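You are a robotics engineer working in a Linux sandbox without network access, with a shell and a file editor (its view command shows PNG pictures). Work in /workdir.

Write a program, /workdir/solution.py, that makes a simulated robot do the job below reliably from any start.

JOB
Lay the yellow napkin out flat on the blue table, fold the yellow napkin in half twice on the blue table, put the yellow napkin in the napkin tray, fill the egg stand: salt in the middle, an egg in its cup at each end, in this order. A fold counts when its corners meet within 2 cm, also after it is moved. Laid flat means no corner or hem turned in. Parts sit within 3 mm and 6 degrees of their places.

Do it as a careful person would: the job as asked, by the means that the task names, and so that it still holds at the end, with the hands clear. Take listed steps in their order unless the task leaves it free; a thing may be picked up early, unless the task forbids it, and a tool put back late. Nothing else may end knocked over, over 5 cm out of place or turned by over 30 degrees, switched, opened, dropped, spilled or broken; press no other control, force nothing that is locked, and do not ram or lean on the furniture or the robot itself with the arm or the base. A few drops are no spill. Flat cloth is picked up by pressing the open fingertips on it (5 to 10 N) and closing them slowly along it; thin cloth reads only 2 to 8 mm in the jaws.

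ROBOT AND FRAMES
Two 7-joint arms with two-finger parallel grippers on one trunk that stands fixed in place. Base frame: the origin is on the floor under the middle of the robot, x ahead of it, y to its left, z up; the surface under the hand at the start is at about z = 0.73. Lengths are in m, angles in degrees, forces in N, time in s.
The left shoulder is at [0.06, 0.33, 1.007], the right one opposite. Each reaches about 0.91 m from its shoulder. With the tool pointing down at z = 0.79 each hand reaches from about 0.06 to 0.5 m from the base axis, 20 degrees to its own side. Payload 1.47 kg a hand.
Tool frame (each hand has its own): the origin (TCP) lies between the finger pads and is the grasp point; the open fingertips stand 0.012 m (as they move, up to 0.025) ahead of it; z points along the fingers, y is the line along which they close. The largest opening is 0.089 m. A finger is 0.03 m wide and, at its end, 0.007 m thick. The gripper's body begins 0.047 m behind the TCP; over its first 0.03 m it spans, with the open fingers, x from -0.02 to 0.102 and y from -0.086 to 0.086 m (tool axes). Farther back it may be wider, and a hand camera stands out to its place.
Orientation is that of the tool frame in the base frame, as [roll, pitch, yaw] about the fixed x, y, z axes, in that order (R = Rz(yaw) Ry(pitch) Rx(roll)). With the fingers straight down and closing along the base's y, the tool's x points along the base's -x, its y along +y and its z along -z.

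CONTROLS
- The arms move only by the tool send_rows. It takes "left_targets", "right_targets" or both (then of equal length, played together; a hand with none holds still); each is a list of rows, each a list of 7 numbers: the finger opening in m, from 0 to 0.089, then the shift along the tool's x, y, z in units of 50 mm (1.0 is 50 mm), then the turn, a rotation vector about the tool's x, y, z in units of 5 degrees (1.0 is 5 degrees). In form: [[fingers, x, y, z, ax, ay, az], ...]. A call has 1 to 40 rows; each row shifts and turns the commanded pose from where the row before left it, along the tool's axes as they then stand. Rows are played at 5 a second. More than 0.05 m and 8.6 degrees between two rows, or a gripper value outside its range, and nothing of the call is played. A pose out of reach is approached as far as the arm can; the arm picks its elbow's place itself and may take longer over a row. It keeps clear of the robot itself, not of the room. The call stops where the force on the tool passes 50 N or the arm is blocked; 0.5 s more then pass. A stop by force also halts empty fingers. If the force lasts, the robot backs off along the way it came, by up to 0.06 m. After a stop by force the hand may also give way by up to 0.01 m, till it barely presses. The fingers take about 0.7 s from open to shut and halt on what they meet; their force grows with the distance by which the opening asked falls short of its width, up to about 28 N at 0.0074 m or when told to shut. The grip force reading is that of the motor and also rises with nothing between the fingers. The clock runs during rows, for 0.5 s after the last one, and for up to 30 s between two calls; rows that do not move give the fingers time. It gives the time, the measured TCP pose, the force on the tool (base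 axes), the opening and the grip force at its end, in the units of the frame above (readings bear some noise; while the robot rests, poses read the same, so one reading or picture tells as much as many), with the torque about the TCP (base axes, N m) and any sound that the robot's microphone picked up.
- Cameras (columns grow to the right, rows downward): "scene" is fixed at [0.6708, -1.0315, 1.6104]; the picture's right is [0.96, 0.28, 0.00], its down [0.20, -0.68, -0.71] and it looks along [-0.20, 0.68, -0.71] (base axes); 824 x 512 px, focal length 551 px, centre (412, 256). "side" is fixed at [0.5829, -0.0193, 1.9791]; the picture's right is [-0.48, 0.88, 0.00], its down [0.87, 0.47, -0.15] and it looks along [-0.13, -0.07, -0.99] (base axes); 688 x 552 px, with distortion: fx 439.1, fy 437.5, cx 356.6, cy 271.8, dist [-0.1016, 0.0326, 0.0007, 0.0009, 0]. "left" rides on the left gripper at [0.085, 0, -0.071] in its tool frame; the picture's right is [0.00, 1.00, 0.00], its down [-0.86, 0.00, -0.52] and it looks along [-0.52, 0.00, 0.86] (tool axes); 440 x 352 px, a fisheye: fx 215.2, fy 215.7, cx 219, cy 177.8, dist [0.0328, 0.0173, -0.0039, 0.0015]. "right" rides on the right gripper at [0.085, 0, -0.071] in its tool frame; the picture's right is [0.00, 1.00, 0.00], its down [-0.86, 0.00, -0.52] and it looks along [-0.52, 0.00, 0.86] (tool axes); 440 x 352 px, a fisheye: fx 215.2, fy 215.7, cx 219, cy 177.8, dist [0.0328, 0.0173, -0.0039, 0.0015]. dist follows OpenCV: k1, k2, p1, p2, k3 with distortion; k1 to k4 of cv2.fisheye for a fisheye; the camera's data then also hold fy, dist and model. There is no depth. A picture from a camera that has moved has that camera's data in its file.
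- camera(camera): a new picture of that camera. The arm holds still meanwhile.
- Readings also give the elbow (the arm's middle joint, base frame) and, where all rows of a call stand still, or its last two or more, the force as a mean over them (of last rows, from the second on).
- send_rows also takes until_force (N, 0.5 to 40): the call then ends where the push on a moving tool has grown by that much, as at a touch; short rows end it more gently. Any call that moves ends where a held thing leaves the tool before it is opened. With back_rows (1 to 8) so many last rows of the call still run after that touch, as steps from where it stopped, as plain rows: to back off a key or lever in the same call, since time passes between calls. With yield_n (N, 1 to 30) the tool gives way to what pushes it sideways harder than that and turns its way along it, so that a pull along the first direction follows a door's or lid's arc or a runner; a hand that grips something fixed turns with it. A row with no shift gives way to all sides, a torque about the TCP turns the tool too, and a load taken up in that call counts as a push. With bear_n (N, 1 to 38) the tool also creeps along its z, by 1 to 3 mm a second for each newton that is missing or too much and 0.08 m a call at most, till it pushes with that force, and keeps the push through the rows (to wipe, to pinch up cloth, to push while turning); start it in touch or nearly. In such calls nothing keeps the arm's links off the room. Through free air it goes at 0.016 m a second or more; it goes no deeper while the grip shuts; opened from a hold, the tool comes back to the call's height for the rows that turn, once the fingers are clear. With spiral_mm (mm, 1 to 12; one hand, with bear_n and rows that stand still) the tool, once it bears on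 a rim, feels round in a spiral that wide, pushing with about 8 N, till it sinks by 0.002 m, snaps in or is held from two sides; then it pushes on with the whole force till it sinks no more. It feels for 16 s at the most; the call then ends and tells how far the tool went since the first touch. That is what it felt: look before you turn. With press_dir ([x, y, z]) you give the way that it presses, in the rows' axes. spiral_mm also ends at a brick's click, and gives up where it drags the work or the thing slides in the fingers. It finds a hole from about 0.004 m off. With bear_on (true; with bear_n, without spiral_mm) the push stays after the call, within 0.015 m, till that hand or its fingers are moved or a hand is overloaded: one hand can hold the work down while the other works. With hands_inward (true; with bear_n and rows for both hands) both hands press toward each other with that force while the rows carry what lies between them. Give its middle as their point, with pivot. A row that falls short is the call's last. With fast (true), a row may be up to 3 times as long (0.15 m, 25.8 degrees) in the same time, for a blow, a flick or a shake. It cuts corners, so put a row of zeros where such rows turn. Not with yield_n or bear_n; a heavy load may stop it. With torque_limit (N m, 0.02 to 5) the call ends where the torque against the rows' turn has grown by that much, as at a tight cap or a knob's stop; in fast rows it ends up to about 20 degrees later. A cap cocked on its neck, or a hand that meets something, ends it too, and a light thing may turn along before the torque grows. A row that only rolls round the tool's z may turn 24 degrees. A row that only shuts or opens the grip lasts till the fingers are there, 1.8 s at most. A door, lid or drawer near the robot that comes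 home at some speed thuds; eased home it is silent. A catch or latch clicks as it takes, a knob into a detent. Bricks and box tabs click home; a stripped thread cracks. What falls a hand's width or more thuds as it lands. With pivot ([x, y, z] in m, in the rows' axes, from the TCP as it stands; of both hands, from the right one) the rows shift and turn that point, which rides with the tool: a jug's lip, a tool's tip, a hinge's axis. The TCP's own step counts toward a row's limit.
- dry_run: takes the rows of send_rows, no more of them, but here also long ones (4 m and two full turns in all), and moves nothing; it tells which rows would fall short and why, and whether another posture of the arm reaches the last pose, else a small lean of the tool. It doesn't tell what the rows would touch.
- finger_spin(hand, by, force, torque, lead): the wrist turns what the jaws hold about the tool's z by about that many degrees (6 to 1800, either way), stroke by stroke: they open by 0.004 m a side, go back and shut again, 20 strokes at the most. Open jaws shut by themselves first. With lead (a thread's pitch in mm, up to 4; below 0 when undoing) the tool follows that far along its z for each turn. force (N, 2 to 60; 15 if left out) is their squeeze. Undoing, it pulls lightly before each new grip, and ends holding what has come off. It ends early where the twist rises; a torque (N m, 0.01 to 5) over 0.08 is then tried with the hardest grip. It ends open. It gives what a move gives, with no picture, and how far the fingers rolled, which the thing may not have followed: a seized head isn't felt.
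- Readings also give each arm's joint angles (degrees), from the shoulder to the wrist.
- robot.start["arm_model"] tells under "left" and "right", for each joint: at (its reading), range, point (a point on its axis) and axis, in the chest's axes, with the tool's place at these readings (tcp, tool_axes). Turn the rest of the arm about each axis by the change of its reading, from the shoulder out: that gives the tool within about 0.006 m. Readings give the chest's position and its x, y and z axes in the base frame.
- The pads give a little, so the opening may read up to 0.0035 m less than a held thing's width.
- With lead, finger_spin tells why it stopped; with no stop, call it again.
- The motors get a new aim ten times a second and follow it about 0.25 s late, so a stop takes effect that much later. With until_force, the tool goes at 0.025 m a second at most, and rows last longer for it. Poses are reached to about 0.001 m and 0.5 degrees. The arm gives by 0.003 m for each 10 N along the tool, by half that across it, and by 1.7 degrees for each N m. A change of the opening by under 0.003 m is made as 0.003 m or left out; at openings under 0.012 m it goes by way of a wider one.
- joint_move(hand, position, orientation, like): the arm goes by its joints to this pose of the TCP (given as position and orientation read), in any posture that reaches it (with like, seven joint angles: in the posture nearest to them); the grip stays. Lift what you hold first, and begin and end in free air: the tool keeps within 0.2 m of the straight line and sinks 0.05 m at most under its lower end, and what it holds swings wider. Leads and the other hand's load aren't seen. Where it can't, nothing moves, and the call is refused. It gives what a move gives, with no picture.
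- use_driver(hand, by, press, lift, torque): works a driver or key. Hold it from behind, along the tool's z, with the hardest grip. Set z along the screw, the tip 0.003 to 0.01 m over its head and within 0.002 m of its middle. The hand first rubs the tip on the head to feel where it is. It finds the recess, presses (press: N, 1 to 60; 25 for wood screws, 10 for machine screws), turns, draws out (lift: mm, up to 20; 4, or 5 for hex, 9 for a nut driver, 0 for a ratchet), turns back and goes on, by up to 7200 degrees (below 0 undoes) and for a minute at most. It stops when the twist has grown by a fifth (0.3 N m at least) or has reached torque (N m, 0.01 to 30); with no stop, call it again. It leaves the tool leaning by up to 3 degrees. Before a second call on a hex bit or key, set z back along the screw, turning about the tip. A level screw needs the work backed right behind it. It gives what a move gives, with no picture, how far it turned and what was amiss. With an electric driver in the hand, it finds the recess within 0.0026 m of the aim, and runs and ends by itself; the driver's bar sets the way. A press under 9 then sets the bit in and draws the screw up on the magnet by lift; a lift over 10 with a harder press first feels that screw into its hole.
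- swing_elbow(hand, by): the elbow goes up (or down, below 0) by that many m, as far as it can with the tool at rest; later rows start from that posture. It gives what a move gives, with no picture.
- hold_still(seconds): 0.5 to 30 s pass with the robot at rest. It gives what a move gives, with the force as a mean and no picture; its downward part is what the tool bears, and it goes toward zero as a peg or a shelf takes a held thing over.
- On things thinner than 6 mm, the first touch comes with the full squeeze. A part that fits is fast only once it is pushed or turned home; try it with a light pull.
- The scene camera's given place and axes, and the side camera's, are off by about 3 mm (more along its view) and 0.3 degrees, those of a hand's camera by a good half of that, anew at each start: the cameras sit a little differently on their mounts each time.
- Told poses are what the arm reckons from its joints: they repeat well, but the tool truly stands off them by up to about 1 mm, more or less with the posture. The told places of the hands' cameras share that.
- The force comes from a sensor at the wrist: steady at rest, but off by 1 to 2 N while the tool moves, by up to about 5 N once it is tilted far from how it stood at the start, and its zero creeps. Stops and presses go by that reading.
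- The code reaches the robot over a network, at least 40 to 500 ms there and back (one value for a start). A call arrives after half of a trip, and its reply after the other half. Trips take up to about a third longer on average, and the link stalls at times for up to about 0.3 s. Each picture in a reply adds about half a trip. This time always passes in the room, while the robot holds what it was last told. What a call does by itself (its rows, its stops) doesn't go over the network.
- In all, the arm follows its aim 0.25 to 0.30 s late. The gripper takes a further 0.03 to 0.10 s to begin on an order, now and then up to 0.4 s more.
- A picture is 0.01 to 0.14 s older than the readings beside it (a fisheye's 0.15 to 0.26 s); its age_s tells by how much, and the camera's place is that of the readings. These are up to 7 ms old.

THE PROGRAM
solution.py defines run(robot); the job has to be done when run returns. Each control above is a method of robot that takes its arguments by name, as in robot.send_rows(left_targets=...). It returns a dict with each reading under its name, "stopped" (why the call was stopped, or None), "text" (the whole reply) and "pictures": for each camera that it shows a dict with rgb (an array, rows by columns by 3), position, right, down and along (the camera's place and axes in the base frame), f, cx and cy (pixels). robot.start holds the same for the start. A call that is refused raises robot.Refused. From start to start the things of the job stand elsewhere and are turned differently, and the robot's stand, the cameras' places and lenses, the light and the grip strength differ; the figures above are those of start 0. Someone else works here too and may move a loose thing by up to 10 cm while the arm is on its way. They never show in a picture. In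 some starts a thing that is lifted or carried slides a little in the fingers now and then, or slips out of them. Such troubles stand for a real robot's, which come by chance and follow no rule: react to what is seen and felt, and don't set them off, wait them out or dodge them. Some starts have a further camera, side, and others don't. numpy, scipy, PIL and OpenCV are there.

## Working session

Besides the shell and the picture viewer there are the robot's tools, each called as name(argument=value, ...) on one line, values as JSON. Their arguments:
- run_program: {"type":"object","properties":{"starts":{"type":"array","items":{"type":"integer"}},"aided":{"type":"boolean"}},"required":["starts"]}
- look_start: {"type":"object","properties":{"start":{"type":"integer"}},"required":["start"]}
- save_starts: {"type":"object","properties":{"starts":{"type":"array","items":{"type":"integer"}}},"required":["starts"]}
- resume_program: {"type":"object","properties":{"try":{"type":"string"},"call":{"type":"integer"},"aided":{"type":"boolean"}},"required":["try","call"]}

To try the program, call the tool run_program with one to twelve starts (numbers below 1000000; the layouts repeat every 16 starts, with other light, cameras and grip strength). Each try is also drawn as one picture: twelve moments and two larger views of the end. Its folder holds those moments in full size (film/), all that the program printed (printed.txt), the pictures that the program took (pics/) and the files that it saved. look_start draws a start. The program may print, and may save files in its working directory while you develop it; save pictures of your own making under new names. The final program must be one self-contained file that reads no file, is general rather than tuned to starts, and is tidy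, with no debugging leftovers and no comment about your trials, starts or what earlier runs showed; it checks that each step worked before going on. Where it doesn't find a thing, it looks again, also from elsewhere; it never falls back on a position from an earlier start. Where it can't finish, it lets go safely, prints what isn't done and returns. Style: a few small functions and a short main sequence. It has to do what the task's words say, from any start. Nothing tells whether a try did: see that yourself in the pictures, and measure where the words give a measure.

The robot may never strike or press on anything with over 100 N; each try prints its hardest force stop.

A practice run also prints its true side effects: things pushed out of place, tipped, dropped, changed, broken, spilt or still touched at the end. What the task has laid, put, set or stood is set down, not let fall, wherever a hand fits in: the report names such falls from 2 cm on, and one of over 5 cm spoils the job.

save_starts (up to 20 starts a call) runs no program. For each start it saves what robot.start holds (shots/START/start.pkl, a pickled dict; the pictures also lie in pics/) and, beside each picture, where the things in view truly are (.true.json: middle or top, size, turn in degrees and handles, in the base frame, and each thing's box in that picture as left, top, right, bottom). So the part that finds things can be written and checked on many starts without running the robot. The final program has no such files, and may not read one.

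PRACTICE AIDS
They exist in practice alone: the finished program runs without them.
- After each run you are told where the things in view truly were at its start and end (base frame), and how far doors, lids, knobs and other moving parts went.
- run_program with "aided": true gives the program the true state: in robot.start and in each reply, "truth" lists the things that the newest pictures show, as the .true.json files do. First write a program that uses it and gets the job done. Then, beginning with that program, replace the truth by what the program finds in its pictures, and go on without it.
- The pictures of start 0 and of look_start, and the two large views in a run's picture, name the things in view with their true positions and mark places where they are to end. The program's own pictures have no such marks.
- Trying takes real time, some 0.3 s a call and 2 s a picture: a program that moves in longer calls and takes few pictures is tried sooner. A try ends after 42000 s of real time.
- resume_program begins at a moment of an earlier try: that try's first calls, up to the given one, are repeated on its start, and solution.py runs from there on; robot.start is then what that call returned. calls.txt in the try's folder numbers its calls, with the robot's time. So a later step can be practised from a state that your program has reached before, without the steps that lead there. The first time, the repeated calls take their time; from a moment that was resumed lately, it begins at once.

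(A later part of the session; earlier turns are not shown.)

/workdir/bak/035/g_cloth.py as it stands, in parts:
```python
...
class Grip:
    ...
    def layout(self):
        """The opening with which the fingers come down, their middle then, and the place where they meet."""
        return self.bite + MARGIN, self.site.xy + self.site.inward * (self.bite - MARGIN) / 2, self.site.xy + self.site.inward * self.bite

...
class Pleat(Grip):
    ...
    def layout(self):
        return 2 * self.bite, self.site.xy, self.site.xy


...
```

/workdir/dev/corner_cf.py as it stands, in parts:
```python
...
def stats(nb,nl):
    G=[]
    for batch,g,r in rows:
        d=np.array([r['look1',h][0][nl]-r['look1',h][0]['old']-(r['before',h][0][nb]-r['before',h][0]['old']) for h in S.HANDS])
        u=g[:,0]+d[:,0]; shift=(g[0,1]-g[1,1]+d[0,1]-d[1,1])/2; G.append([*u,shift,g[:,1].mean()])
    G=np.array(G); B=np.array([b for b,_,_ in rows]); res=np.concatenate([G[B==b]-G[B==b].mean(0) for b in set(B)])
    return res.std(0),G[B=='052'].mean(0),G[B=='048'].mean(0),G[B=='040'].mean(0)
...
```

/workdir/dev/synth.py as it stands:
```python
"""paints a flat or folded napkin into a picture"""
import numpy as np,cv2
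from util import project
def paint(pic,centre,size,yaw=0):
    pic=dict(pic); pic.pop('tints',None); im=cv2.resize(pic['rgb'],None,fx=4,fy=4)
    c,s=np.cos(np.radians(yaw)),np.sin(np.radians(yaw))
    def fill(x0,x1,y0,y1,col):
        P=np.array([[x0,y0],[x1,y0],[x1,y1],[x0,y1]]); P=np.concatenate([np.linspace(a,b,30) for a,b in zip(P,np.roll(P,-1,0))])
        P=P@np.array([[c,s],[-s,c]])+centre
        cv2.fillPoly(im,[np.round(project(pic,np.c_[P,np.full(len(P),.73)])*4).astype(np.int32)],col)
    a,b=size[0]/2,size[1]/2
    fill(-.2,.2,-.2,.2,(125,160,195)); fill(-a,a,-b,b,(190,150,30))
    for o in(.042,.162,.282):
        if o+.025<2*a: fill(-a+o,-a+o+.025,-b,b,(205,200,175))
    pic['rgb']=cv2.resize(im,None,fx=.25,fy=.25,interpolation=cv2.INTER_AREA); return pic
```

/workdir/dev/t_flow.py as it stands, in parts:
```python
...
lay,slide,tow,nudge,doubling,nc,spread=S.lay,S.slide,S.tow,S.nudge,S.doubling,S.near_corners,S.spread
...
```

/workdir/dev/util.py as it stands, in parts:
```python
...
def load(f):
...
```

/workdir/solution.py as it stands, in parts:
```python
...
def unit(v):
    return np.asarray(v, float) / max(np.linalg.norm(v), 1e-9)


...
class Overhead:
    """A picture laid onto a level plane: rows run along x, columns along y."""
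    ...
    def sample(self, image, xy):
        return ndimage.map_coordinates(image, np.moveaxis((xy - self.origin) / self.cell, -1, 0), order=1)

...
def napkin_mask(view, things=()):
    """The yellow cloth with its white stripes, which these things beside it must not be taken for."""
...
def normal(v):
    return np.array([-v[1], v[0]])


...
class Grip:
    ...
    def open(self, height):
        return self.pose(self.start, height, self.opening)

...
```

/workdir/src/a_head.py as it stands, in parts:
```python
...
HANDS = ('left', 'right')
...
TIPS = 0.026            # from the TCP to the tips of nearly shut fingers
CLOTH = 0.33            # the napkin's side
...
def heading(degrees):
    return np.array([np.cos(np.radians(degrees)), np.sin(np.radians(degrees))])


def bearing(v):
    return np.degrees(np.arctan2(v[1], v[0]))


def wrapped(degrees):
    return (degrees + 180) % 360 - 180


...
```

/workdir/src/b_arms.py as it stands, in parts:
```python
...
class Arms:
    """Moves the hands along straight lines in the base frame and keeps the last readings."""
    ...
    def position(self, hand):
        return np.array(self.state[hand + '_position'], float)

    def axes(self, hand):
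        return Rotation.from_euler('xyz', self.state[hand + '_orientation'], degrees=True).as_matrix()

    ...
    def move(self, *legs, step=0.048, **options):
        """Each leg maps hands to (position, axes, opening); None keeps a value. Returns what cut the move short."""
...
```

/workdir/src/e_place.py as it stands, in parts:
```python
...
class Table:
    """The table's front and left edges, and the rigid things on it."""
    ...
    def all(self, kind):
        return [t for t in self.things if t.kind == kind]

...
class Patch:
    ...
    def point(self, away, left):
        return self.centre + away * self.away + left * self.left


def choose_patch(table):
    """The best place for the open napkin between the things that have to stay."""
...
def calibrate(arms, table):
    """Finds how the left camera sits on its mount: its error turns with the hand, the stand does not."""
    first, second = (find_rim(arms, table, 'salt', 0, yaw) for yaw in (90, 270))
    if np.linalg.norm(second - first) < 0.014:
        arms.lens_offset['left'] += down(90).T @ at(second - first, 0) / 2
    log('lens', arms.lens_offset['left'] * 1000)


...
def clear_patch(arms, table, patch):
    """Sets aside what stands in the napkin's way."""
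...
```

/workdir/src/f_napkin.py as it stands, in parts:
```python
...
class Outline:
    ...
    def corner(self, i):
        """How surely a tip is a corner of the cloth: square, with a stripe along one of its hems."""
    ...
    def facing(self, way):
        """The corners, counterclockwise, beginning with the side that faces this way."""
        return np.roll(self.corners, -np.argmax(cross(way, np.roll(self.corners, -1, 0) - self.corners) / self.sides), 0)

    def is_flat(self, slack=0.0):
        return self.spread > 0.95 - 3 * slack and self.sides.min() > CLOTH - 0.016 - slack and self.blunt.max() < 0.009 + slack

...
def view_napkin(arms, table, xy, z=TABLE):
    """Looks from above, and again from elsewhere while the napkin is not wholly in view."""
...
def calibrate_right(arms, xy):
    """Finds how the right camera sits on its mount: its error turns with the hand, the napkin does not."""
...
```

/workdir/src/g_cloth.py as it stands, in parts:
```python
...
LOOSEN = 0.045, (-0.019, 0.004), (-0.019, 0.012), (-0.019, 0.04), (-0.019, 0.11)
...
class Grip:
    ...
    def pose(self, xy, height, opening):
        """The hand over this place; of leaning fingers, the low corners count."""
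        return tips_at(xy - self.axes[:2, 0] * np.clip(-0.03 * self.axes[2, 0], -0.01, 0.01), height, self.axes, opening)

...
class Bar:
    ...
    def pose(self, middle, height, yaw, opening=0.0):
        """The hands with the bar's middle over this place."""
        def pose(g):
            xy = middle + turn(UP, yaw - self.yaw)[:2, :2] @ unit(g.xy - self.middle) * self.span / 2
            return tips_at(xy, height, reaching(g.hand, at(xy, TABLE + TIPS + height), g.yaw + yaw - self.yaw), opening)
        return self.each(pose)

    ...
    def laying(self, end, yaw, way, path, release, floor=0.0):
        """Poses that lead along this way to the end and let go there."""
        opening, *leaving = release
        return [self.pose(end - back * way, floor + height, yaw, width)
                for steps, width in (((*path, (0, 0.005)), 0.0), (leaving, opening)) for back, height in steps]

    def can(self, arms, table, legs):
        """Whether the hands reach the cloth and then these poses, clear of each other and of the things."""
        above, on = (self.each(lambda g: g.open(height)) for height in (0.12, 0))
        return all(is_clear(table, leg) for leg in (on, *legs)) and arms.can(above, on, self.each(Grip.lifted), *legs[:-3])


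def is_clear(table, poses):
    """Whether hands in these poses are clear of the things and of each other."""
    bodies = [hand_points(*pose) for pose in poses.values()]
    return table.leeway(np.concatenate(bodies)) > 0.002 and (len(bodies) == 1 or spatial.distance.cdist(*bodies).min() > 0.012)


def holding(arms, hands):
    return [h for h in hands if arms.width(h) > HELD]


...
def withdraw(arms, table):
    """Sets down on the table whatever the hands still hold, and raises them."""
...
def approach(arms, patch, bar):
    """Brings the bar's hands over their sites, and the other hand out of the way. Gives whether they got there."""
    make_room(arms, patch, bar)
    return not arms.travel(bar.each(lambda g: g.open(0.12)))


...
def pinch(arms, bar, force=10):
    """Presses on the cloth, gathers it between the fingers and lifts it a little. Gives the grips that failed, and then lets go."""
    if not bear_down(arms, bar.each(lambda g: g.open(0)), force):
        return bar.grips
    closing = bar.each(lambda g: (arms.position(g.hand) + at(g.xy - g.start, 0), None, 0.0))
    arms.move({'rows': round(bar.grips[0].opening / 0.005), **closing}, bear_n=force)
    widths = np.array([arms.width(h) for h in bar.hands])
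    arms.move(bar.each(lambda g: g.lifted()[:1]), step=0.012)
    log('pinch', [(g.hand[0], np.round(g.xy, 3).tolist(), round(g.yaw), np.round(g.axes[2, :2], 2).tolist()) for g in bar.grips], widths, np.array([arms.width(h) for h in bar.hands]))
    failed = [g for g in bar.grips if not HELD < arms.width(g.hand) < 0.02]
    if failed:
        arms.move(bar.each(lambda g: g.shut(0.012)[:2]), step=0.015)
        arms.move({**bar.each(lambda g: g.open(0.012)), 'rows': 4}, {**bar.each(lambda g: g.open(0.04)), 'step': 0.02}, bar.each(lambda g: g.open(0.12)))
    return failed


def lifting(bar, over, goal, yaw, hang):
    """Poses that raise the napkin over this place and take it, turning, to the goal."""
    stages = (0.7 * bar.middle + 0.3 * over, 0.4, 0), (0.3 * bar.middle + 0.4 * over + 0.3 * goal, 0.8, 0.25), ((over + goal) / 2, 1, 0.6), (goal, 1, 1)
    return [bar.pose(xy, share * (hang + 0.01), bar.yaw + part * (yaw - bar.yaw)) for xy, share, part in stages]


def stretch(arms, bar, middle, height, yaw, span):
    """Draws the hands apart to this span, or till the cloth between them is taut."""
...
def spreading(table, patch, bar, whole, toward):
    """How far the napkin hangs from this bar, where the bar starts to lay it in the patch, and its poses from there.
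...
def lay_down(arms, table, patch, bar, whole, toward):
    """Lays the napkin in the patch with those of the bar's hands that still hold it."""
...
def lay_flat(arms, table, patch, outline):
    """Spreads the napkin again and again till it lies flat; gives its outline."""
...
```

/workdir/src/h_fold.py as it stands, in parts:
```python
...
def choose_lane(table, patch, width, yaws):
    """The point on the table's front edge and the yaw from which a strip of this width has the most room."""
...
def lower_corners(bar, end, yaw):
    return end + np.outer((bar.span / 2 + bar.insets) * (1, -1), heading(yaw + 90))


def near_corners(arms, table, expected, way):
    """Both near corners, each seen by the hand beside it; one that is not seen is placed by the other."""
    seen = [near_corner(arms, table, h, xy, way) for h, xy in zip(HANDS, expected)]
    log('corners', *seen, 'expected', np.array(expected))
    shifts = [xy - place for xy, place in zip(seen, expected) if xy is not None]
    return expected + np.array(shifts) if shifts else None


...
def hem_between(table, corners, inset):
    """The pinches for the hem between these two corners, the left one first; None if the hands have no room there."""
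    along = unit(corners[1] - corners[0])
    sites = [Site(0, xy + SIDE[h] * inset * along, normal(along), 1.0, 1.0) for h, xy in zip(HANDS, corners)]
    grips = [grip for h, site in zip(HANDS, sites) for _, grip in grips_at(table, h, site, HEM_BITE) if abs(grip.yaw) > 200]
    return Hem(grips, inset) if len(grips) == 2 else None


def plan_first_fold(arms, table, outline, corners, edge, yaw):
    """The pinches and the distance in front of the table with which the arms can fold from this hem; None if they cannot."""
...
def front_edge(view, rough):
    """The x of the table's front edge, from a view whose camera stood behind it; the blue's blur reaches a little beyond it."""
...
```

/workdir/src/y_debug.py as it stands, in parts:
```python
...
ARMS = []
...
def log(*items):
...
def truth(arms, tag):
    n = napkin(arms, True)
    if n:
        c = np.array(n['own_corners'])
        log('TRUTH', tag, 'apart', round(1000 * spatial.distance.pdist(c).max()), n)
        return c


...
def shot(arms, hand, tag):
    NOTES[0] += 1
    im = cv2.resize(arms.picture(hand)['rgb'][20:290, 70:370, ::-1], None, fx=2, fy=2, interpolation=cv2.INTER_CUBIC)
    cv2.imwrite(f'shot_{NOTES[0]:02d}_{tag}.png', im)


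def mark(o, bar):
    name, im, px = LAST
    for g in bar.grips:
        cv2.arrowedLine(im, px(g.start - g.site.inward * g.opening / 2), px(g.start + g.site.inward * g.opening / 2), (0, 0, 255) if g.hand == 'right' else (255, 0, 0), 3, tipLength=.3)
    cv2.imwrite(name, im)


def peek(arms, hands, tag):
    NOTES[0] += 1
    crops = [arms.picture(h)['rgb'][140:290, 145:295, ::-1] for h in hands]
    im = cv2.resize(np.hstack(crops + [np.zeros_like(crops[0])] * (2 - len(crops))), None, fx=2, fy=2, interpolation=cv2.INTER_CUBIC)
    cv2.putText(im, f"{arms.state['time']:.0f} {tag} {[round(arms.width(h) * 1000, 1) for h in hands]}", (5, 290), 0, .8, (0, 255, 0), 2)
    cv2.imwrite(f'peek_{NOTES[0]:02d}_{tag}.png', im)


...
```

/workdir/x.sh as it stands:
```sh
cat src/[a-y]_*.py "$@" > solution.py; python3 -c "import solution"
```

View /workdir/v/m.jpg

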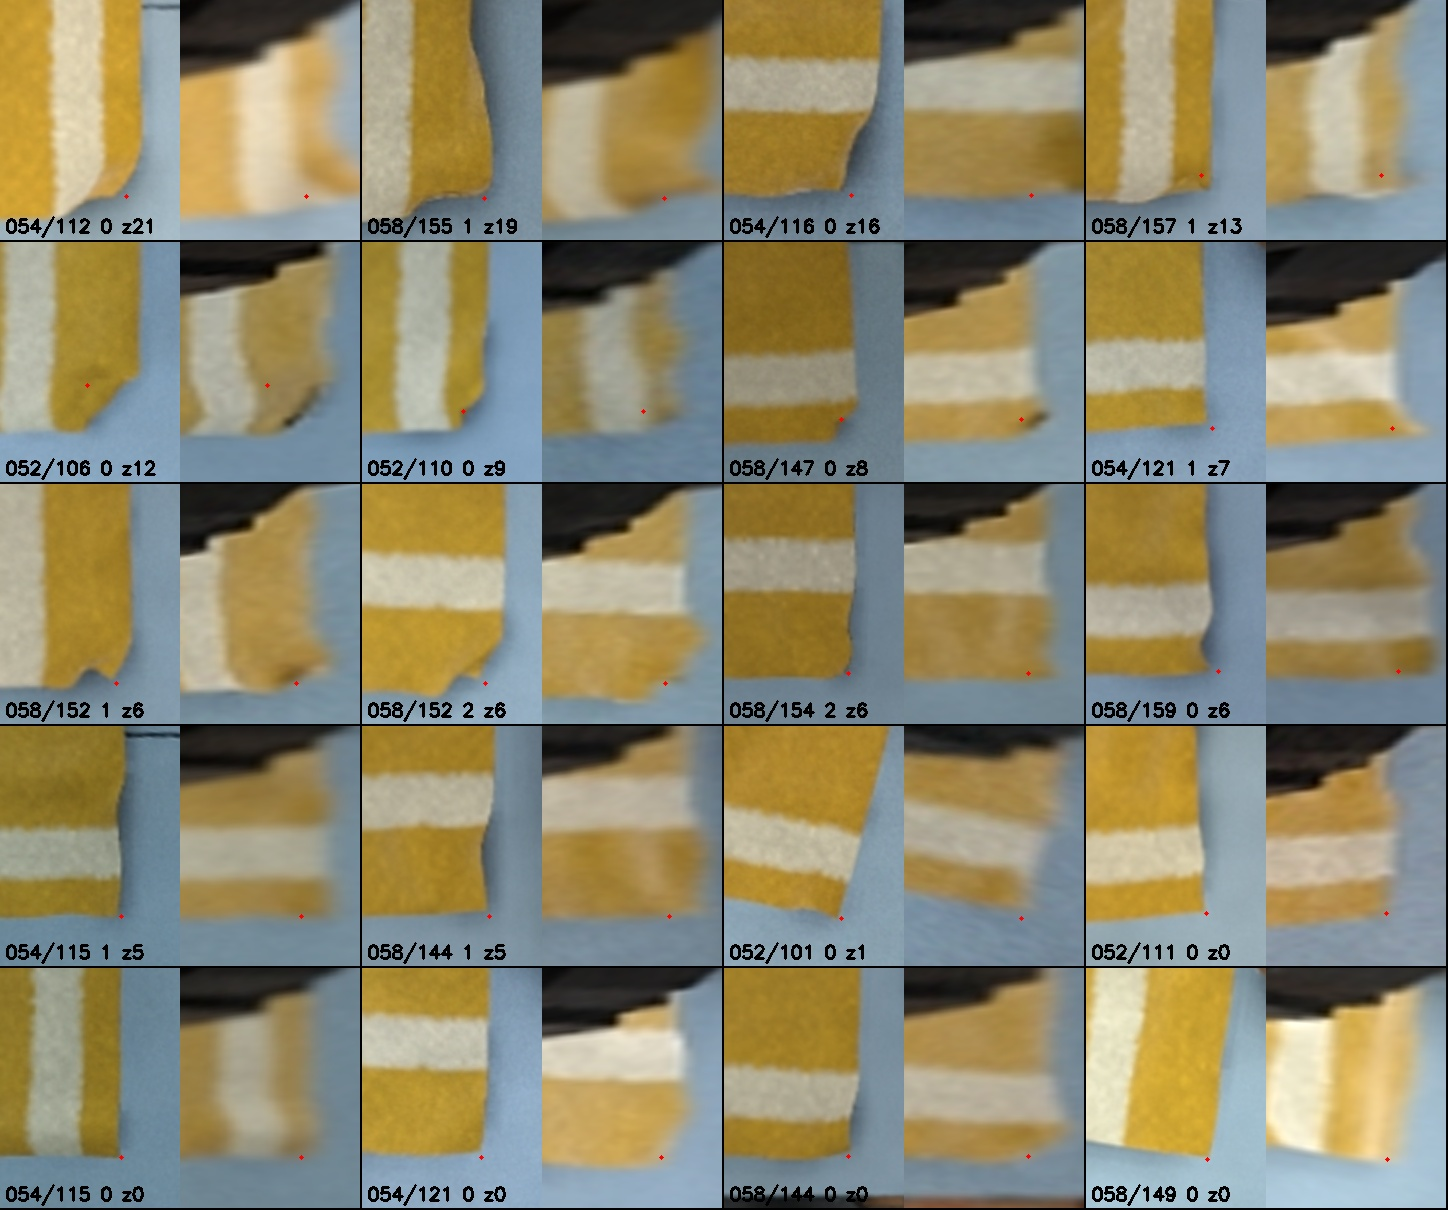

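```bash
cd /workdir; cat > dev/raised_fit.py <<'EOF'
import sys,pickle,numpy as np,cv2; sys.path[:0]=['.','dev']
import solution as S
from scipy import stats,ndimage
R=pickle.load(open('v/raised.pkl','rb'))
def tip(pic,xy,way,inward,half=.05):
    view=S.Overhead(pic,xy,.11); steps=np.arange(-0.05,half,0.001)
    cloth=view.sample(S.napkin_mask(view).astype(np.float32),xy+steps[:,None,None]*way+steps[:,None]*inward)>.5
    w=cloth*np.exp(-np.add.outer(steps,steps)/S.TIP_DEPTH)
    return (np.array([w.sum(1),w.sum(0)])@steps/w.sum()-S.TIP_DEPTH)*1000
def edges(pic,xy,way,inward):
    """position of the two hems near the corner, by the colour's half level"""
    view=S.Overhead(pic,xy,.11,cell=.0005); s=np.arange(-.05,.09,.0005)
    m=S.napkin_mask(S.Overhead(pic,xy,.11)); v1=S.Overhead(pic,xy,.11)
    cloth=v1.sample(m.astype(np.float32),xy+s[:,None,None]*way+s[:,None]*inward)>.5
    side=s[cloth.argmax(1)]; near=s[cloth.argmax(0)]
    return s,np.where(cloth.any(1),side,np.nan),np.where(cloth.any(0),near,np.nan),cloth
out=[]
for r in R:
    u=S.unit(r['seen'][0]-r['seen'][1]); way=-S.normal(u)
    for k,(h,o) in enumerate((('left','right'),('right','left'))):
        xy=r['seen'][k]; j=np.linalg.norm(r['truth'][:,:2]-xy,axis=1).argmin(); z=(r['truth'][j,2]-.731)*1000; inward=u*(2*k-1)
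        a,b,c=(tip(r[x],xy,way,inward) for x in (h,o,'top'))
        s,side,near,cloth=edges(r[h],xy,way,inward)
        far=(s>.035)&(s<.085)
        ls,ln=(np.polyfit(s[far&~np.isnan(e)],e[far&~np.isnan(e)],1) for e in (side,near))
        ideal=(s[None,:]>np.polyval(ls,s)[:,None])&(s[:,None]>np.polyval(ln,s)[None,:])
        box=(s[:,None]<.035)&(s[None,:]<.035)
        miss=(ideal&~cloth&box).sum()/4; extra=(~ideal&cloth&box).sum()/4
        blunt=(a[0]+a[1]-1000*(ls[1]+ln[1]))/2**.5
        s2,side2,_,_=edges(r[o],xy,way,inward); w=(s>.008)&(s<.022); par=np.nanmean(side[w]-side2[w])*1000
        out.append((h[0],z,r['d'],r['n'],a[1]-b[1],par,(a-c)@(.43,.9),miss,extra,blunt))
for o in sorted(out,key=lambda o:(o[0],-o[1])):
    if o[0]=='r': print(o[0],'z%3.0f'%o[1],o[2].ljust(7),o[3],'cross%5.1f hem%5.1f top%5.1f miss%4.0f extra%4.0f blunt%5.1f'%o[4:])
for side in 'lr':
    A=np.array([(o[1],)+o[4:] for o in out if o[0]==side]); up=A[:,0]>=3
    print(side,up.sum(),[round(stats.mannwhitneyu(A[up,i],A[~up,i],nan_policy='omit')[0]/up.sum()/(~up).sum(),2) for i in range(1,7)])
EOF
python3 dev/raised_fit.py 2>&1 | tail -62
```

```text
r z 21 054/112 0 cross 38.0 hem 19.6 top  9.8 miss 419 extra   9 blunt 15.2
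r z 19 058/155 1 cross 29.0 hem 16.5 top  8.4 miss 535 extra   0 blunt 13.3
r z 16 054/116 0 cross 44.2 hem 43.2 top 10.0 miss 453 extra   0 blunt 12.4
r z 13 058/157 1 cross  7.9 hem  6.9 top -0.3 miss  43 extra  46 blunt  1.6
r z 12 052/106 0 cross 10.9 hem 15.2 top  1.0 miss 342 extra  22 blunt 15.2
r z  9 052/110 0 cross 12.5 hem -5.1 top  4.7 miss  92 extra  16 blunt  6.1
r z  8 058/147 0 cross  9.4 hem  4.3 top  2.2 miss 100 extra  45 blunt  7.3
r z  7 054/121 1 cross 20.3 hem  8.8 top  3.6 miss  17 extra   5 blunt  0.4
r z  6 058/152 1 cross 14.0 hem 10.3 top  1.9 miss 209 extra  16 blunt  8.4
r z  6 058/152 2 cross 12.2 hem 15.1 top  1.3 miss 318 extra  36 blunt 13.7
r z  6 058/154 2 cross 15.7 hem 12.3 top  4.7 miss 112 extra   0 blunt  4.6
r z  6 058/159 0 cross 26.5 hem 28.4 top  7.0 miss 134 extra  12 blunt  4.2
r z  5 054/115 1 cross 18.6 hem 17.9 top  1.6 miss  18 extra 108 blunt -2.2
r z  5 058/144 1 cross 19.5 hem 21.4 top  4.6 miss  22 extra  54 blunt -2.1
r z  5 058/152 0 cross 18.4 hem 19.1 top  2.6 miss 183 extra   3 blunt  6.4
r z  4 058/147 1 cross  5.6 hem  4.2 top  1.4 miss  39 extra  26 blunt  1.5
r z  4 058/159 4 cross 31.3 hem 14.9 top  8.2 miss 147 extra  73 blunt  8.7
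r z  3 058/154 0 cross 22.1 hem 23.2 top  3.5 miss 165 extra  98 blunt  8.7
r z  2 054/120 1 cross 11.3 hem 11.9 top  3.7 miss 129 extra   0 blunt  5.3
r z  2 058/155 3 cross 11.6 hem 14.7 top  2.5 miss  43 extra   3 blunt  0.0
r z  1 052/101 0 cross  4.1 hem  4.9 top  2.9 miss  71 extra  11 blunt  2.0
r z  0 052/100 0 cross 20.0 hem 13.8 top  6.7 miss  71 extra  12 blunt  5.4
r z  0 052/103 0 cross 20.4 hem 19.8 top  3.0 miss  66 extra  15 blunt  2.2
r z  0 052/108 0 cross 21.1 hem 15.8 top  4.0 miss 116 extra   6 blunt  5.9
r z  0 052/109 0 cross 15.1 hem 16.0 top  1.8 miss  10 extra  32 blunt  1.3
r z  0 052/111 0 cross  3.6 hem  5.6 top  0.9 miss  25 extra  16 blunt  1.1
r z  0 052/96  0 cross  6.7 hem 10.1 top -0.5 miss  60 extra   4 blunt  2.6
r z  0 052/98  0 cross  2.3 hem  1.1 top  3.5 miss  96 extra   3 blunt  5.1
r z  0 052/99  0 cross -0.6 hem -0.4 top -1.4 miss  20 extra  20 blunt  1.1
r z  0 054/114 0 cross -2.0 hem -1.9 top  1.6 miss  70 extra  22 blunt  3.5
r z  0 054/115 0 cross  9.9 hem  5.7 top  0.1 miss  16 extra  67 blunt -1.8
r z  0 054/117 0 cross 14.2 hem 16.2 top  1.2 miss 136 extra   0 blunt  4.9
r z  0 054/118 0 cross  5.5 hem  6.3 top -2.5 miss   3 extra 134 blunt -4.3
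r z  0 054/118 1 cross  4.9 hem  6.6 top -2.8 miss   0 extra 275 blunt-10.2
r z  0 054/120 0 cross 21.7 hem 17.7 top  3.5 miss  15 extra  64 blunt -0.5
r z  0 054/121 0 cross  6.8 hem 11.7 top -0.2 miss  80 extra   4 blunt  4.3
r z  0 054/122 0 cross  5.8 hem  6.8 top -2.1 miss  73 extra  15 blunt  4.6
r z  0 054/124 0 cross 15.4 hem 16.6 top  3.3 miss 108 extra   4 blunt  5.3
r z  0 054/126 0 cross  3.6 hem  4.4 top -1.8 miss  32 extra  20 blunt  0.5
r z  0 054/127 0 cross 15.7 hem 14.5 top  3.6 miss 176 extra  25 blunt 10.4
r z  0 058/144 0 cross 18.0 hem 20.4 top  2.6 miss 119 extra  10 blunt  5.2
r z  0 058/145 0 cross 19.8 hem 19.0 top  0.0 miss   8 extra  48 blunt -1.0
r z  0 058/145 1 cross 10.3 hem 10.6 top -1.1 miss 116 extra   8 blunt  5.3
r z  0 058/145 2 cross 14.6 hem 19.6 top -0.7 miss  51 extra  60 blunt -1.6
r z  0 058/148 0 cross  7.6 hem  8.5 top  1.8 miss 160 extra   6 blunt  6.2
r z  0 058/149 0 cross  5.1 hem  6.1 top  0.9 miss   0 extra  70 blunt -0.4
r z  0 058/151 0 cross  9.3 hem 11.3 top -1.6 miss  90 extra   7 blunt  4.5
r z  0 058/152 3 cross  5.2 hem  6.1 top -0.2 miss 156 extra   2 blunt  4.1
r z  0 058/154 1 cross  8.5 hem  6.6 top  2.2 miss  24 extra  22 blunt  2.2
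r z  0 058/155 0 cross  3.5 hem  4.9 top  1.0 miss  25 extra  41 blunt -0.9
r z  0 058/155 2 cross 16.3 hem 19.7 top  2.0 miss  96 extra  65 blunt  0.6
r z  0 058/156 0 cross 30.5 hem 30.5 top  0.9 miss  63 extra  15 blunt  4.7
r z  0 058/156 1 cross 10.4 hem 11.1 top -2.6 miss  36 extra  56 blunt  1.2
r z  0 058/156 2 cross 20.6 hem 24.2 top -0.8 miss  51 extra  40 blunt  1.4
r z  0 058/157 0 cross  5.0 hem  5.2 top  0.3 miss  64 extra  35 blunt  3.5
r z  0 058/159 1 cross  8.6 hem 14.0 top  2.5 miss  35 extra  72 blunt -2.0
r z  0 058/159 2 cross 12.2 hem 17.0 top  3.1 miss  51 extra  55 blunt -1.3
r z  0 058/159 3 cross 11.3 hem 12.0 top  2.8 miss  34 extra  22 blunt  1.7
l 22 [np.float64(0.88), np.float64(0.73), np.float64(0.89), np.float64(0.64), np.float64(0.4), np.float64(0.63)]
r 18 [np.float64(0.76), np.float64(0.62), np.float64(0.78), np.float64(0.75), np.float64(0.49), np.float64(0.75)]
```

```bash
cd /workdir
python3 - <<'EOF'
import re
p='/workdir/src/g_cloth.py'; s=open(p).read()
s=s.replace("arms.move({'rows': round(bar.grips[0].opening / 0.005), **closing}, bear_n=force)","arms.move({'rows': max(6, round(bar.grips[0].opening / 0.005)), **closing}, bear_n=force)")
open(p,'w').write(s)
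EOF
cat > exp/e59.py <<'EOF'


PATHS = {
    'now': ((0.165, 0.125, 1), (0.12, 0.1, 0), (0.08, 0.068, 1), (0.042, 0.034, 1)),
    'arc': ((0.165, 0.135, 1), (0.12, 0.128, 0), (0.075, 0.1, 1), (0.035, 0.05, 1)),
    'low': ((0.165, 0.125, 1), (0.12, 0.082, 0), (0.08, 0.048, 1), (0.045, 0.027, 1)),
    'far': ((0.234, 0.13, 1), (0.165, 0.125, 0), (0.08, 0.075, 1), (0.04, 0.038, 1)),
}


def tips_now(arms):
    return np.array([arms.position(h) + TIPS * arms.axes(h)[:, 2] for h in HANDS])


def rehearse(arms, table, bar, edge, yaw, out, name):
    end, legs = doubling(bar, edge, yaw, out)
    lower, now = lower_corners(bar, end, yaw), yaw
    log('REHEARSE', name, yaw, lower)
    lead = legs[:4] if name != 'far' else legs[:3]
    for k, (ahead, height, look) in enumerate(PATHS[name]):
        if k == 0:
            ahead += 0.012 * (name != 'far')
        arms.move(*lead, bar.pose(lower.mean(0) + ahead * heading(now) - 0.0015 * heading(now + 90), height, now), {'rows': 1}, step=0.035)
        lead = []
        seen = near_corners(arms, table, lower, heading(now)) if look else None
        truth(arms, f'stage{k}')
        log('at', tips_now(arms))
        if seen is not None and (k < 3 or np.abs(seen - lower).max() < 0.02):
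            lower, now = seen, np.clip(bearing(seen[0] - seen[1]) - 90, yaw - 10, yaw + 10)
    end = lower.mean(0) + 0.0195 * heading(now) - 0.0015 * heading(now + 90)
    legs = bar.laying(end, now, -heading(now), (), LOOSEN, 0.013)
    arms.move({**legs[0], 'step': 0.015}, {'rows': 1})
    truth(arms, 'stage4')
    log('at', tips_now(arms))
    return end, now, legs


def cycle(arms, table, patch, outline, rng, how):
    global MARGIN, HEM_BITE
    corners, (edge, yaw) = outline.facing(-patch.away), choose_lane(table, patch, CLOTH, range(-12, 13, 4))
    plan = plan_first_fold(arms, table, outline, corners, edge, yaw)
    if not plan or not approach(arms, patch, plan[0]):
        skew = wrapped(bearing(corners[0] + corners[3] - corners[1] - corners[2]) - 90 - patch.yaw)
        slide(arms, table, outline, patch.away, patch.point(0.01, 0), [-skew, 0])
        return False
    bar, out = plan
    seen = near_corners(arms, table, corners[:2], heading(bar.yaw))
    if seen is None or np.abs(seen - corners[:2]).max() > 0.03:
        return False
    variant = rng.choice(['A', 'B', 'C'], p=[0.16, 0.42, 0.42])
    MARGIN, HEM_BITE = {'A': (0.008, 0.026), 'B': (-0.004, 0.026), 'C': (-0.008, 0.03)}[variant]
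    bar = hem_between(table, seen, bar.insets[0]) or bar
    MARGIN, HEM_BITE = 0.008, 0.026
    mark(outline, bar)
    log('CYCLE', variant, how, 'out', out, 'yaw', yaw, 'opening', bar.grips[0].opening, bar.span)
    truth(arms, 'before')
    if pinch(arms, bar):
        log('MISSED')
        return False
    start = doubling(bar, edge, yaw, out)[1][0]
    arms.move(*lifting(bar, outline.middle, edge, yaw, bar.hang)[:-1], start, step=0.04)
    stretch(arms, bar, np.mean([p + TIPS * axes[:, 2] for p, axes, _ in start.values()], 0)[:2], bar.hang + 0.01, yaw, bar.span + 0.025)
    truth(arms, 'hung')
    log('at', tips_now(arms))
    peek(arms, HANDS, 'hang' + variant)
    for k, name in enumerate(rng.permutation(list(PATHS))[:2]):
        if len(holding(arms, HANDS)) < 2:
            log('LOST')
            break
        end, now, legs = rehearse(arms, table, bar, edge, yaw, out, str(name))
        if how == 'fold' and k == 1:
            lay(arms, legs)
            truth(arms, 'released')
            shot(arms, 'left', 'afterleft'), shot(arms, 'right', 'afterright')
            return True
        arms.move(bar.pose(end + 0.08 * heading(yaw), 0.12, yaw), bar.pose(end + 0.11 * heading(yaw), bar.hang + 0.01, yaw),
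                  *([doubling(bar, edge, yaw, out)[1][0], {'rows': 4}] if k == 0 else []), step=0.04)
    if how == 'T' and len(holding(arms, HANDS)) == 2:
        hang, start, legs = spreading(table, patch, bar, True, True)
        legs = bar.laying(patch.point(0.025 - CLOTH / 2, 0), patch.yaw, -patch.away, ((hang + 0.04, hang), (hang - 0.04, hang - 0.05), (0.02, 0.017)), LOOSEN, 0.013)
        if all(is_clear(table, leg) for leg in legs) and arms.can(*legs[:-3]):
            lay(arms, legs)
            truth(arms, 'released')
            return True
    lay_down(arms, table, patch, bar, True, False)
    truth(arms, 'away')
    return True


def run(robot):
    arms = Arms(robot)
    ARMS.append(arms)
    try:
        table = Table(arms)
        calibrate(arms, table)
        patch = choose_patch(table)
        clear_patch(arms, table, patch)
        outline = view_napkin(arms, table, patch.centre)
        calibrate_right(arms, outline.middle)
        rng, done = np.random.default_rng(layout()), layout() % 2
        outline = lay_flat(arms, table, patch, outline)
        for attempt in range(12):
            how = 'fold' if arms.state['time'] > 470 else 'TW'[done % 2]
            try:
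                table.front = front_edge(outline.view, table.front)
                worked = cycle(arms, table, patch, outline, rng, how)
                done += worked
                if worked and how == 'fold' or arms.state['time'] > 580:
                    break
                outline = view_napkin(arms, table, patch.centre)
                if not outline.is_flat(0.012):
                    outline = lay_flat(arms, table, patch, outline)
            except Failed as error:
                log('FAILED', str(error))
                withdraw(arms, table)
                if arms.state['time'] > 520:
                    break
                outline = lay_flat(arms, table, patch, view_napkin(arms, table, patch.centre))
        view_napkin(arms, table, patch.centre)
    except Exception:
        import traceback
        log(*traceback.format_exc().split('\n')[-6:])
EOF
sh x.sh exp/e59.py; sed -n 1,80p dev/t_flow.py; wc -l dev/fake.py
```

```text
"""napkin flow offline on painted rectangles, for layouts given as args"""
import sys,os,time,glob,traceback
sys.path[:0]=['/workdir','/workdir/dev']
os.makedirs('/tmp/fk',exist_ok=True); os.chdir('/tmp/fk')
import numpy as np,cv2
from fake import Fake
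from util import load
from synth import paint
import solution as S, t_room
S.peek=S.shot=S.truth=S.mark=S.note=S.note_close=lambda *a:0
S.calibrate=S.clear_patch=S.fill_stand=lambda *a:0
over=S.overhang; f1,f2=S.fold_first,S.fold_second
lay,slide,tow,nudge,doubling,nc,spread=S.lay,S.slide,S.tow,S.nudge,S.doubling,S.near_corners,S.spread
if os.environ.get('REDO'):
    ft=S.fold_twice
    def once(*a):
        o=ft(*a)
        if not N.get('redone'): N['redone']=1; o.blunt[0]=.02
        return o
    S.fold_twice=once
if os.environ.get('EARS'):
    lf=S.lay_flat
    def ears(arms,table,patch,o):
        o=lf(arms,table,patch,o)
        for c in o.corners: S.smooth(arms,table,patch,o,c); S.log('SMOOTHED',c,[arms.position(h) for h in S.HANDS])
        return o
    S.lay_flat=ears
for i in map(int,sys.argv[1:]):
    os.system('rm -f /tmp/fk/*'); S.ARMS.clear()
    robot=Fake(i,[]); tab=t_room.table(i); patch=S.choose_patch(tab)
    tab.things=[t for t in tab.things if t.kind in S.BLOCKS or S.gap(patch.corners,t.xy)>.06]; tab.survey=lambda *a:0
    N=dict(c=patch.centre.copy(),size=[.31,.33],yaw=patch.yaw,mode='')
    def picture(self,hand):
        base=dict(robot.start['pictures'][hand]); A=self.axes(hand)
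        base.update(position=self.position(hand)+A@[.085,0,-.071],right=A@[0,1,0],down=A@[-.856,0,-.517],along=A@[-.517,0,.856],rgb=np.full((352,440,3),(125,160,195),np.uint8))
        base['hue']=S.table_hue(base); p=paint(base,N['c'],N['size'],N['yaw']); self.state['pictures']={hand:p}; return p
    S.Arms.picture=picture
    def mylay(arms,legs):
        lay(arms,legs)
        if N['mode']=='': N.update(size=[.33,.33],c=patch.centre.copy(),yaw=patch.yaw)
        if N['mode']=='stow': N.update(c=tab.one('tray').xy+(.03,0),yaw=tab.one('tray').yaw+8)
    def myslide(arms,table,o,way,centre,spins):
        s=slide(arms,table,o,way,centre,spins); N.update(c=centre.copy(),yaw=N['yaw']+s)
        N['c'][0]+=max(0,table.front+.02-S.box(N['c'],N['size'],N['yaw'])[:,0].min()); return s
    def mynudge(arms,table,o,yaw,goal,spin,*a):
        ok=nudge(arms,table,o,yaw,goal,spin,*a)
        if ok: N.update(c=goal.copy(),yaw=N['yaw']+spin)
        return ok
    def mydoubling(bar,edge,yaw,out):
        end,legs=doubling(bar,edge,yaw,out); N['next']=dict(c=end+.0825*S.heading(yaw),size=[.165,.33 if bar.span>.2 else .165],yaw=yaw); return end,legs
    def mync(arms,t,e,w):
        if arms.width('left')<.01: N.update(N['next'])
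        return nc(arms,t,e,w)
    S.fold_first=lambda *a:(N.update(mode='fold'),f1(*a))[1]
    S.fold_second=lambda *a:(N.update(mode='fold'),f2(*a))[1]
    def myover(arms,table,p,o):
        over(arms,table,p,o); e,_=S.choose_lane(table,p,.3,[0]); N.update(c=e+(.165-S.OVERHANG+.001,0),yaw=-90)
    S.overhang=myover; S.front_edge=lambda v,r:r
    S.tow=lambda *a:(N.update(mode='stow'),tow(*a))[1]
    S.spread=lambda *a,**k:(N.update(mode=''),spread(*a,**k))[1]
    S.lay,S.slide,S.nudge,S.doubling,S.near_corners=mylay,myslide,mynudge,mydoubling,mync
    T=S.Table; S.Table=lambda arms:tab
    t=time.time(); S.run(robot); S.Table=T
    print('== layout',i,round(time.time()-t,1),'s',flush=True)
    os.system("grep -E '%s' log.txt | cut -c1-%d"%(os.environ.get('G','BAR|FOLD|OVERH|Failed|SLIDE|STOW|File|HALF|QUARTER|TRAY|NUDGE|LINE|BLOCKED'),int(os.environ.get('W',200))))
30 dev/fake.py
```

```bash
cd /workdir; W=170 G='CYCLE|REHEARSE|File|Error|FAILED|MISSED|LOST|CANNOT|SHORT|corners' timeout 500 python3 dev/t_flow.py 1 5 2>&1 | awk 'NR<22 || /layout|File|Error|FAILED|CANNOT|CYCLE/' | head -60
```

```text
== layout 1 11.2 s
  35.0 corners [0.3899, 0.0301] [0.3901, -0.3003] expected [[0.389, 0.031], [0.3894, -0.3]]
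  35.0 CYCLE B W out 0.040 yaw 0 opening 0.022 0.294
  46.6 REHEARSE far 0 [[0.4, 0.0427], [0.4, -0.3127]]
  50.4 corners [0.4001, 0.0296] [0.3992, -0.2998] expected [[0.4, 0.0427], [0.4, -0.3127]]
  53.0 corners [0.4001, 0.0297] [0.3999, -0.3001] expected [[0.4001, 0.0296], [0.3992, -0.2998]]
  54.2 corners [0.4, 0.0297] [0.3999, -0.2991] expected [[0.4001, 0.0297], [0.3999, -0.3001]]
  59.6 REHEARSE now 0 [[0.4, 0.0427], [0.4, -0.3127]]
  63.8 corners [0.4, 0.0297] [0.4, -0.2997] expected [[0.4, 0.0427], [0.4, -0.3127]]
  66.2 corners [0.3999, 0.0298] [0.3996, -0.3] expected [[0.4, 0.0297], [0.4, -0.2997]]
  67.4 corners [0.4002, 0.0298] [0.3999, -0.3003] expected [[0.3999, 0.0298], [0.3996, -0.3]]
  83.8 corners [0.3899, 0.0301] [0.3901, -0.3003] expected [[0.389, 0.031], [0.3894, -0.3]]
  83.8 CYCLE C T out 0.040 yaw 0 opening 0.022 0.294
  95.4 REHEARSE far 0 [[0.4, 0.0427], [0.4, -0.3127]]
  99.2 corners [0.4001, 0.0296] [0.3992, -0.2998] expected [[0.4, 0.0427], [0.4, -0.3127]]
 101.8 corners [0.4001, 0.0297] [0.3999, -0.3001] expected [[0.4001, 0.0296], [0.3992, -0.2998]]
 103.0 corners [0.4, 0.0297] [0.3999, -0.2991] expected [[0.4001, 0.0297], [0.3999, -0.3001]]
 108.4 REHEARSE low 0 [[0.4, 0.0427], [0.4, -0.3127]]
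 112.6 corners [0.4, 0.0297] [0.4, -0.2997] expected [[0.4, 0.0427], [0.4, -0.3127]]
 115.2 corners [0.3999, 0.0298] [0.3996, -0.3] expected [[0.4, 0.0297], [0.4, -0.2997]]
 116.4 corners [0.3999, 0.0298] [0.3997, -0.3] expected [[0.3999, 0.0298], [0.3996, -0.3]]
 131.8 CYCLE C W out 0.040 yaw 0 opening 0.022 0.294
 180.6 CYCLE B T out 0.040 yaw 0 opening 0.022 0.294
 228.8 CYCLE B W out 0.040 yaw 0 opening 0.022 0.294
 277.8 CYCLE C T out 0.040 yaw 0 opening 0.022 0.294
 325.8 CYCLE A W out 0.040 yaw 0 opening 0.034 0.294
 375.0 CYCLE B T out 0.040 yaw 0 opening 0.022 0.294
 423.0 CYCLE B W out 0.040 yaw 0 opening 0.022 0.294
 471.8 CYCLE C T out 0.040 yaw 0 opening 0.022 0.294
 520.2 CYCLE B fold out 0.040 yaw 0 opening 0.022 0.294
== layout 5 10.7 s
  35.4 CYCLE C W out 0.040 yaw 0 opening 0.022 0.294
  84.8 CYCLE B T out 0.040 yaw 0 opening 0.022 0.294
 133.6 CYCLE B W out 0.040 yaw 0 opening 0.022 0.294
 182.8 CYCLE A T out 0.040 yaw 0 opening 0.034 0.294
 231.6 CYCLE C W out 0.040 yaw 0 opening 0.022 0.294
 280.6 CYCLE C T out 0.040 yaw 0 opening 0.022 0.294
 329.2 CYCLE B W out 0.040 yaw 0 opening 0.022 0.294
 378.4 CYCLE A T out 0.040 yaw 0 opening 0.034 0.294
 427.4 CYCLE B W out 0.040 yaw 0 opening 0.022 0.294
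 476.8 CYCLE C fold out 0.040 yaw 0 opening 0.022 0.294
```

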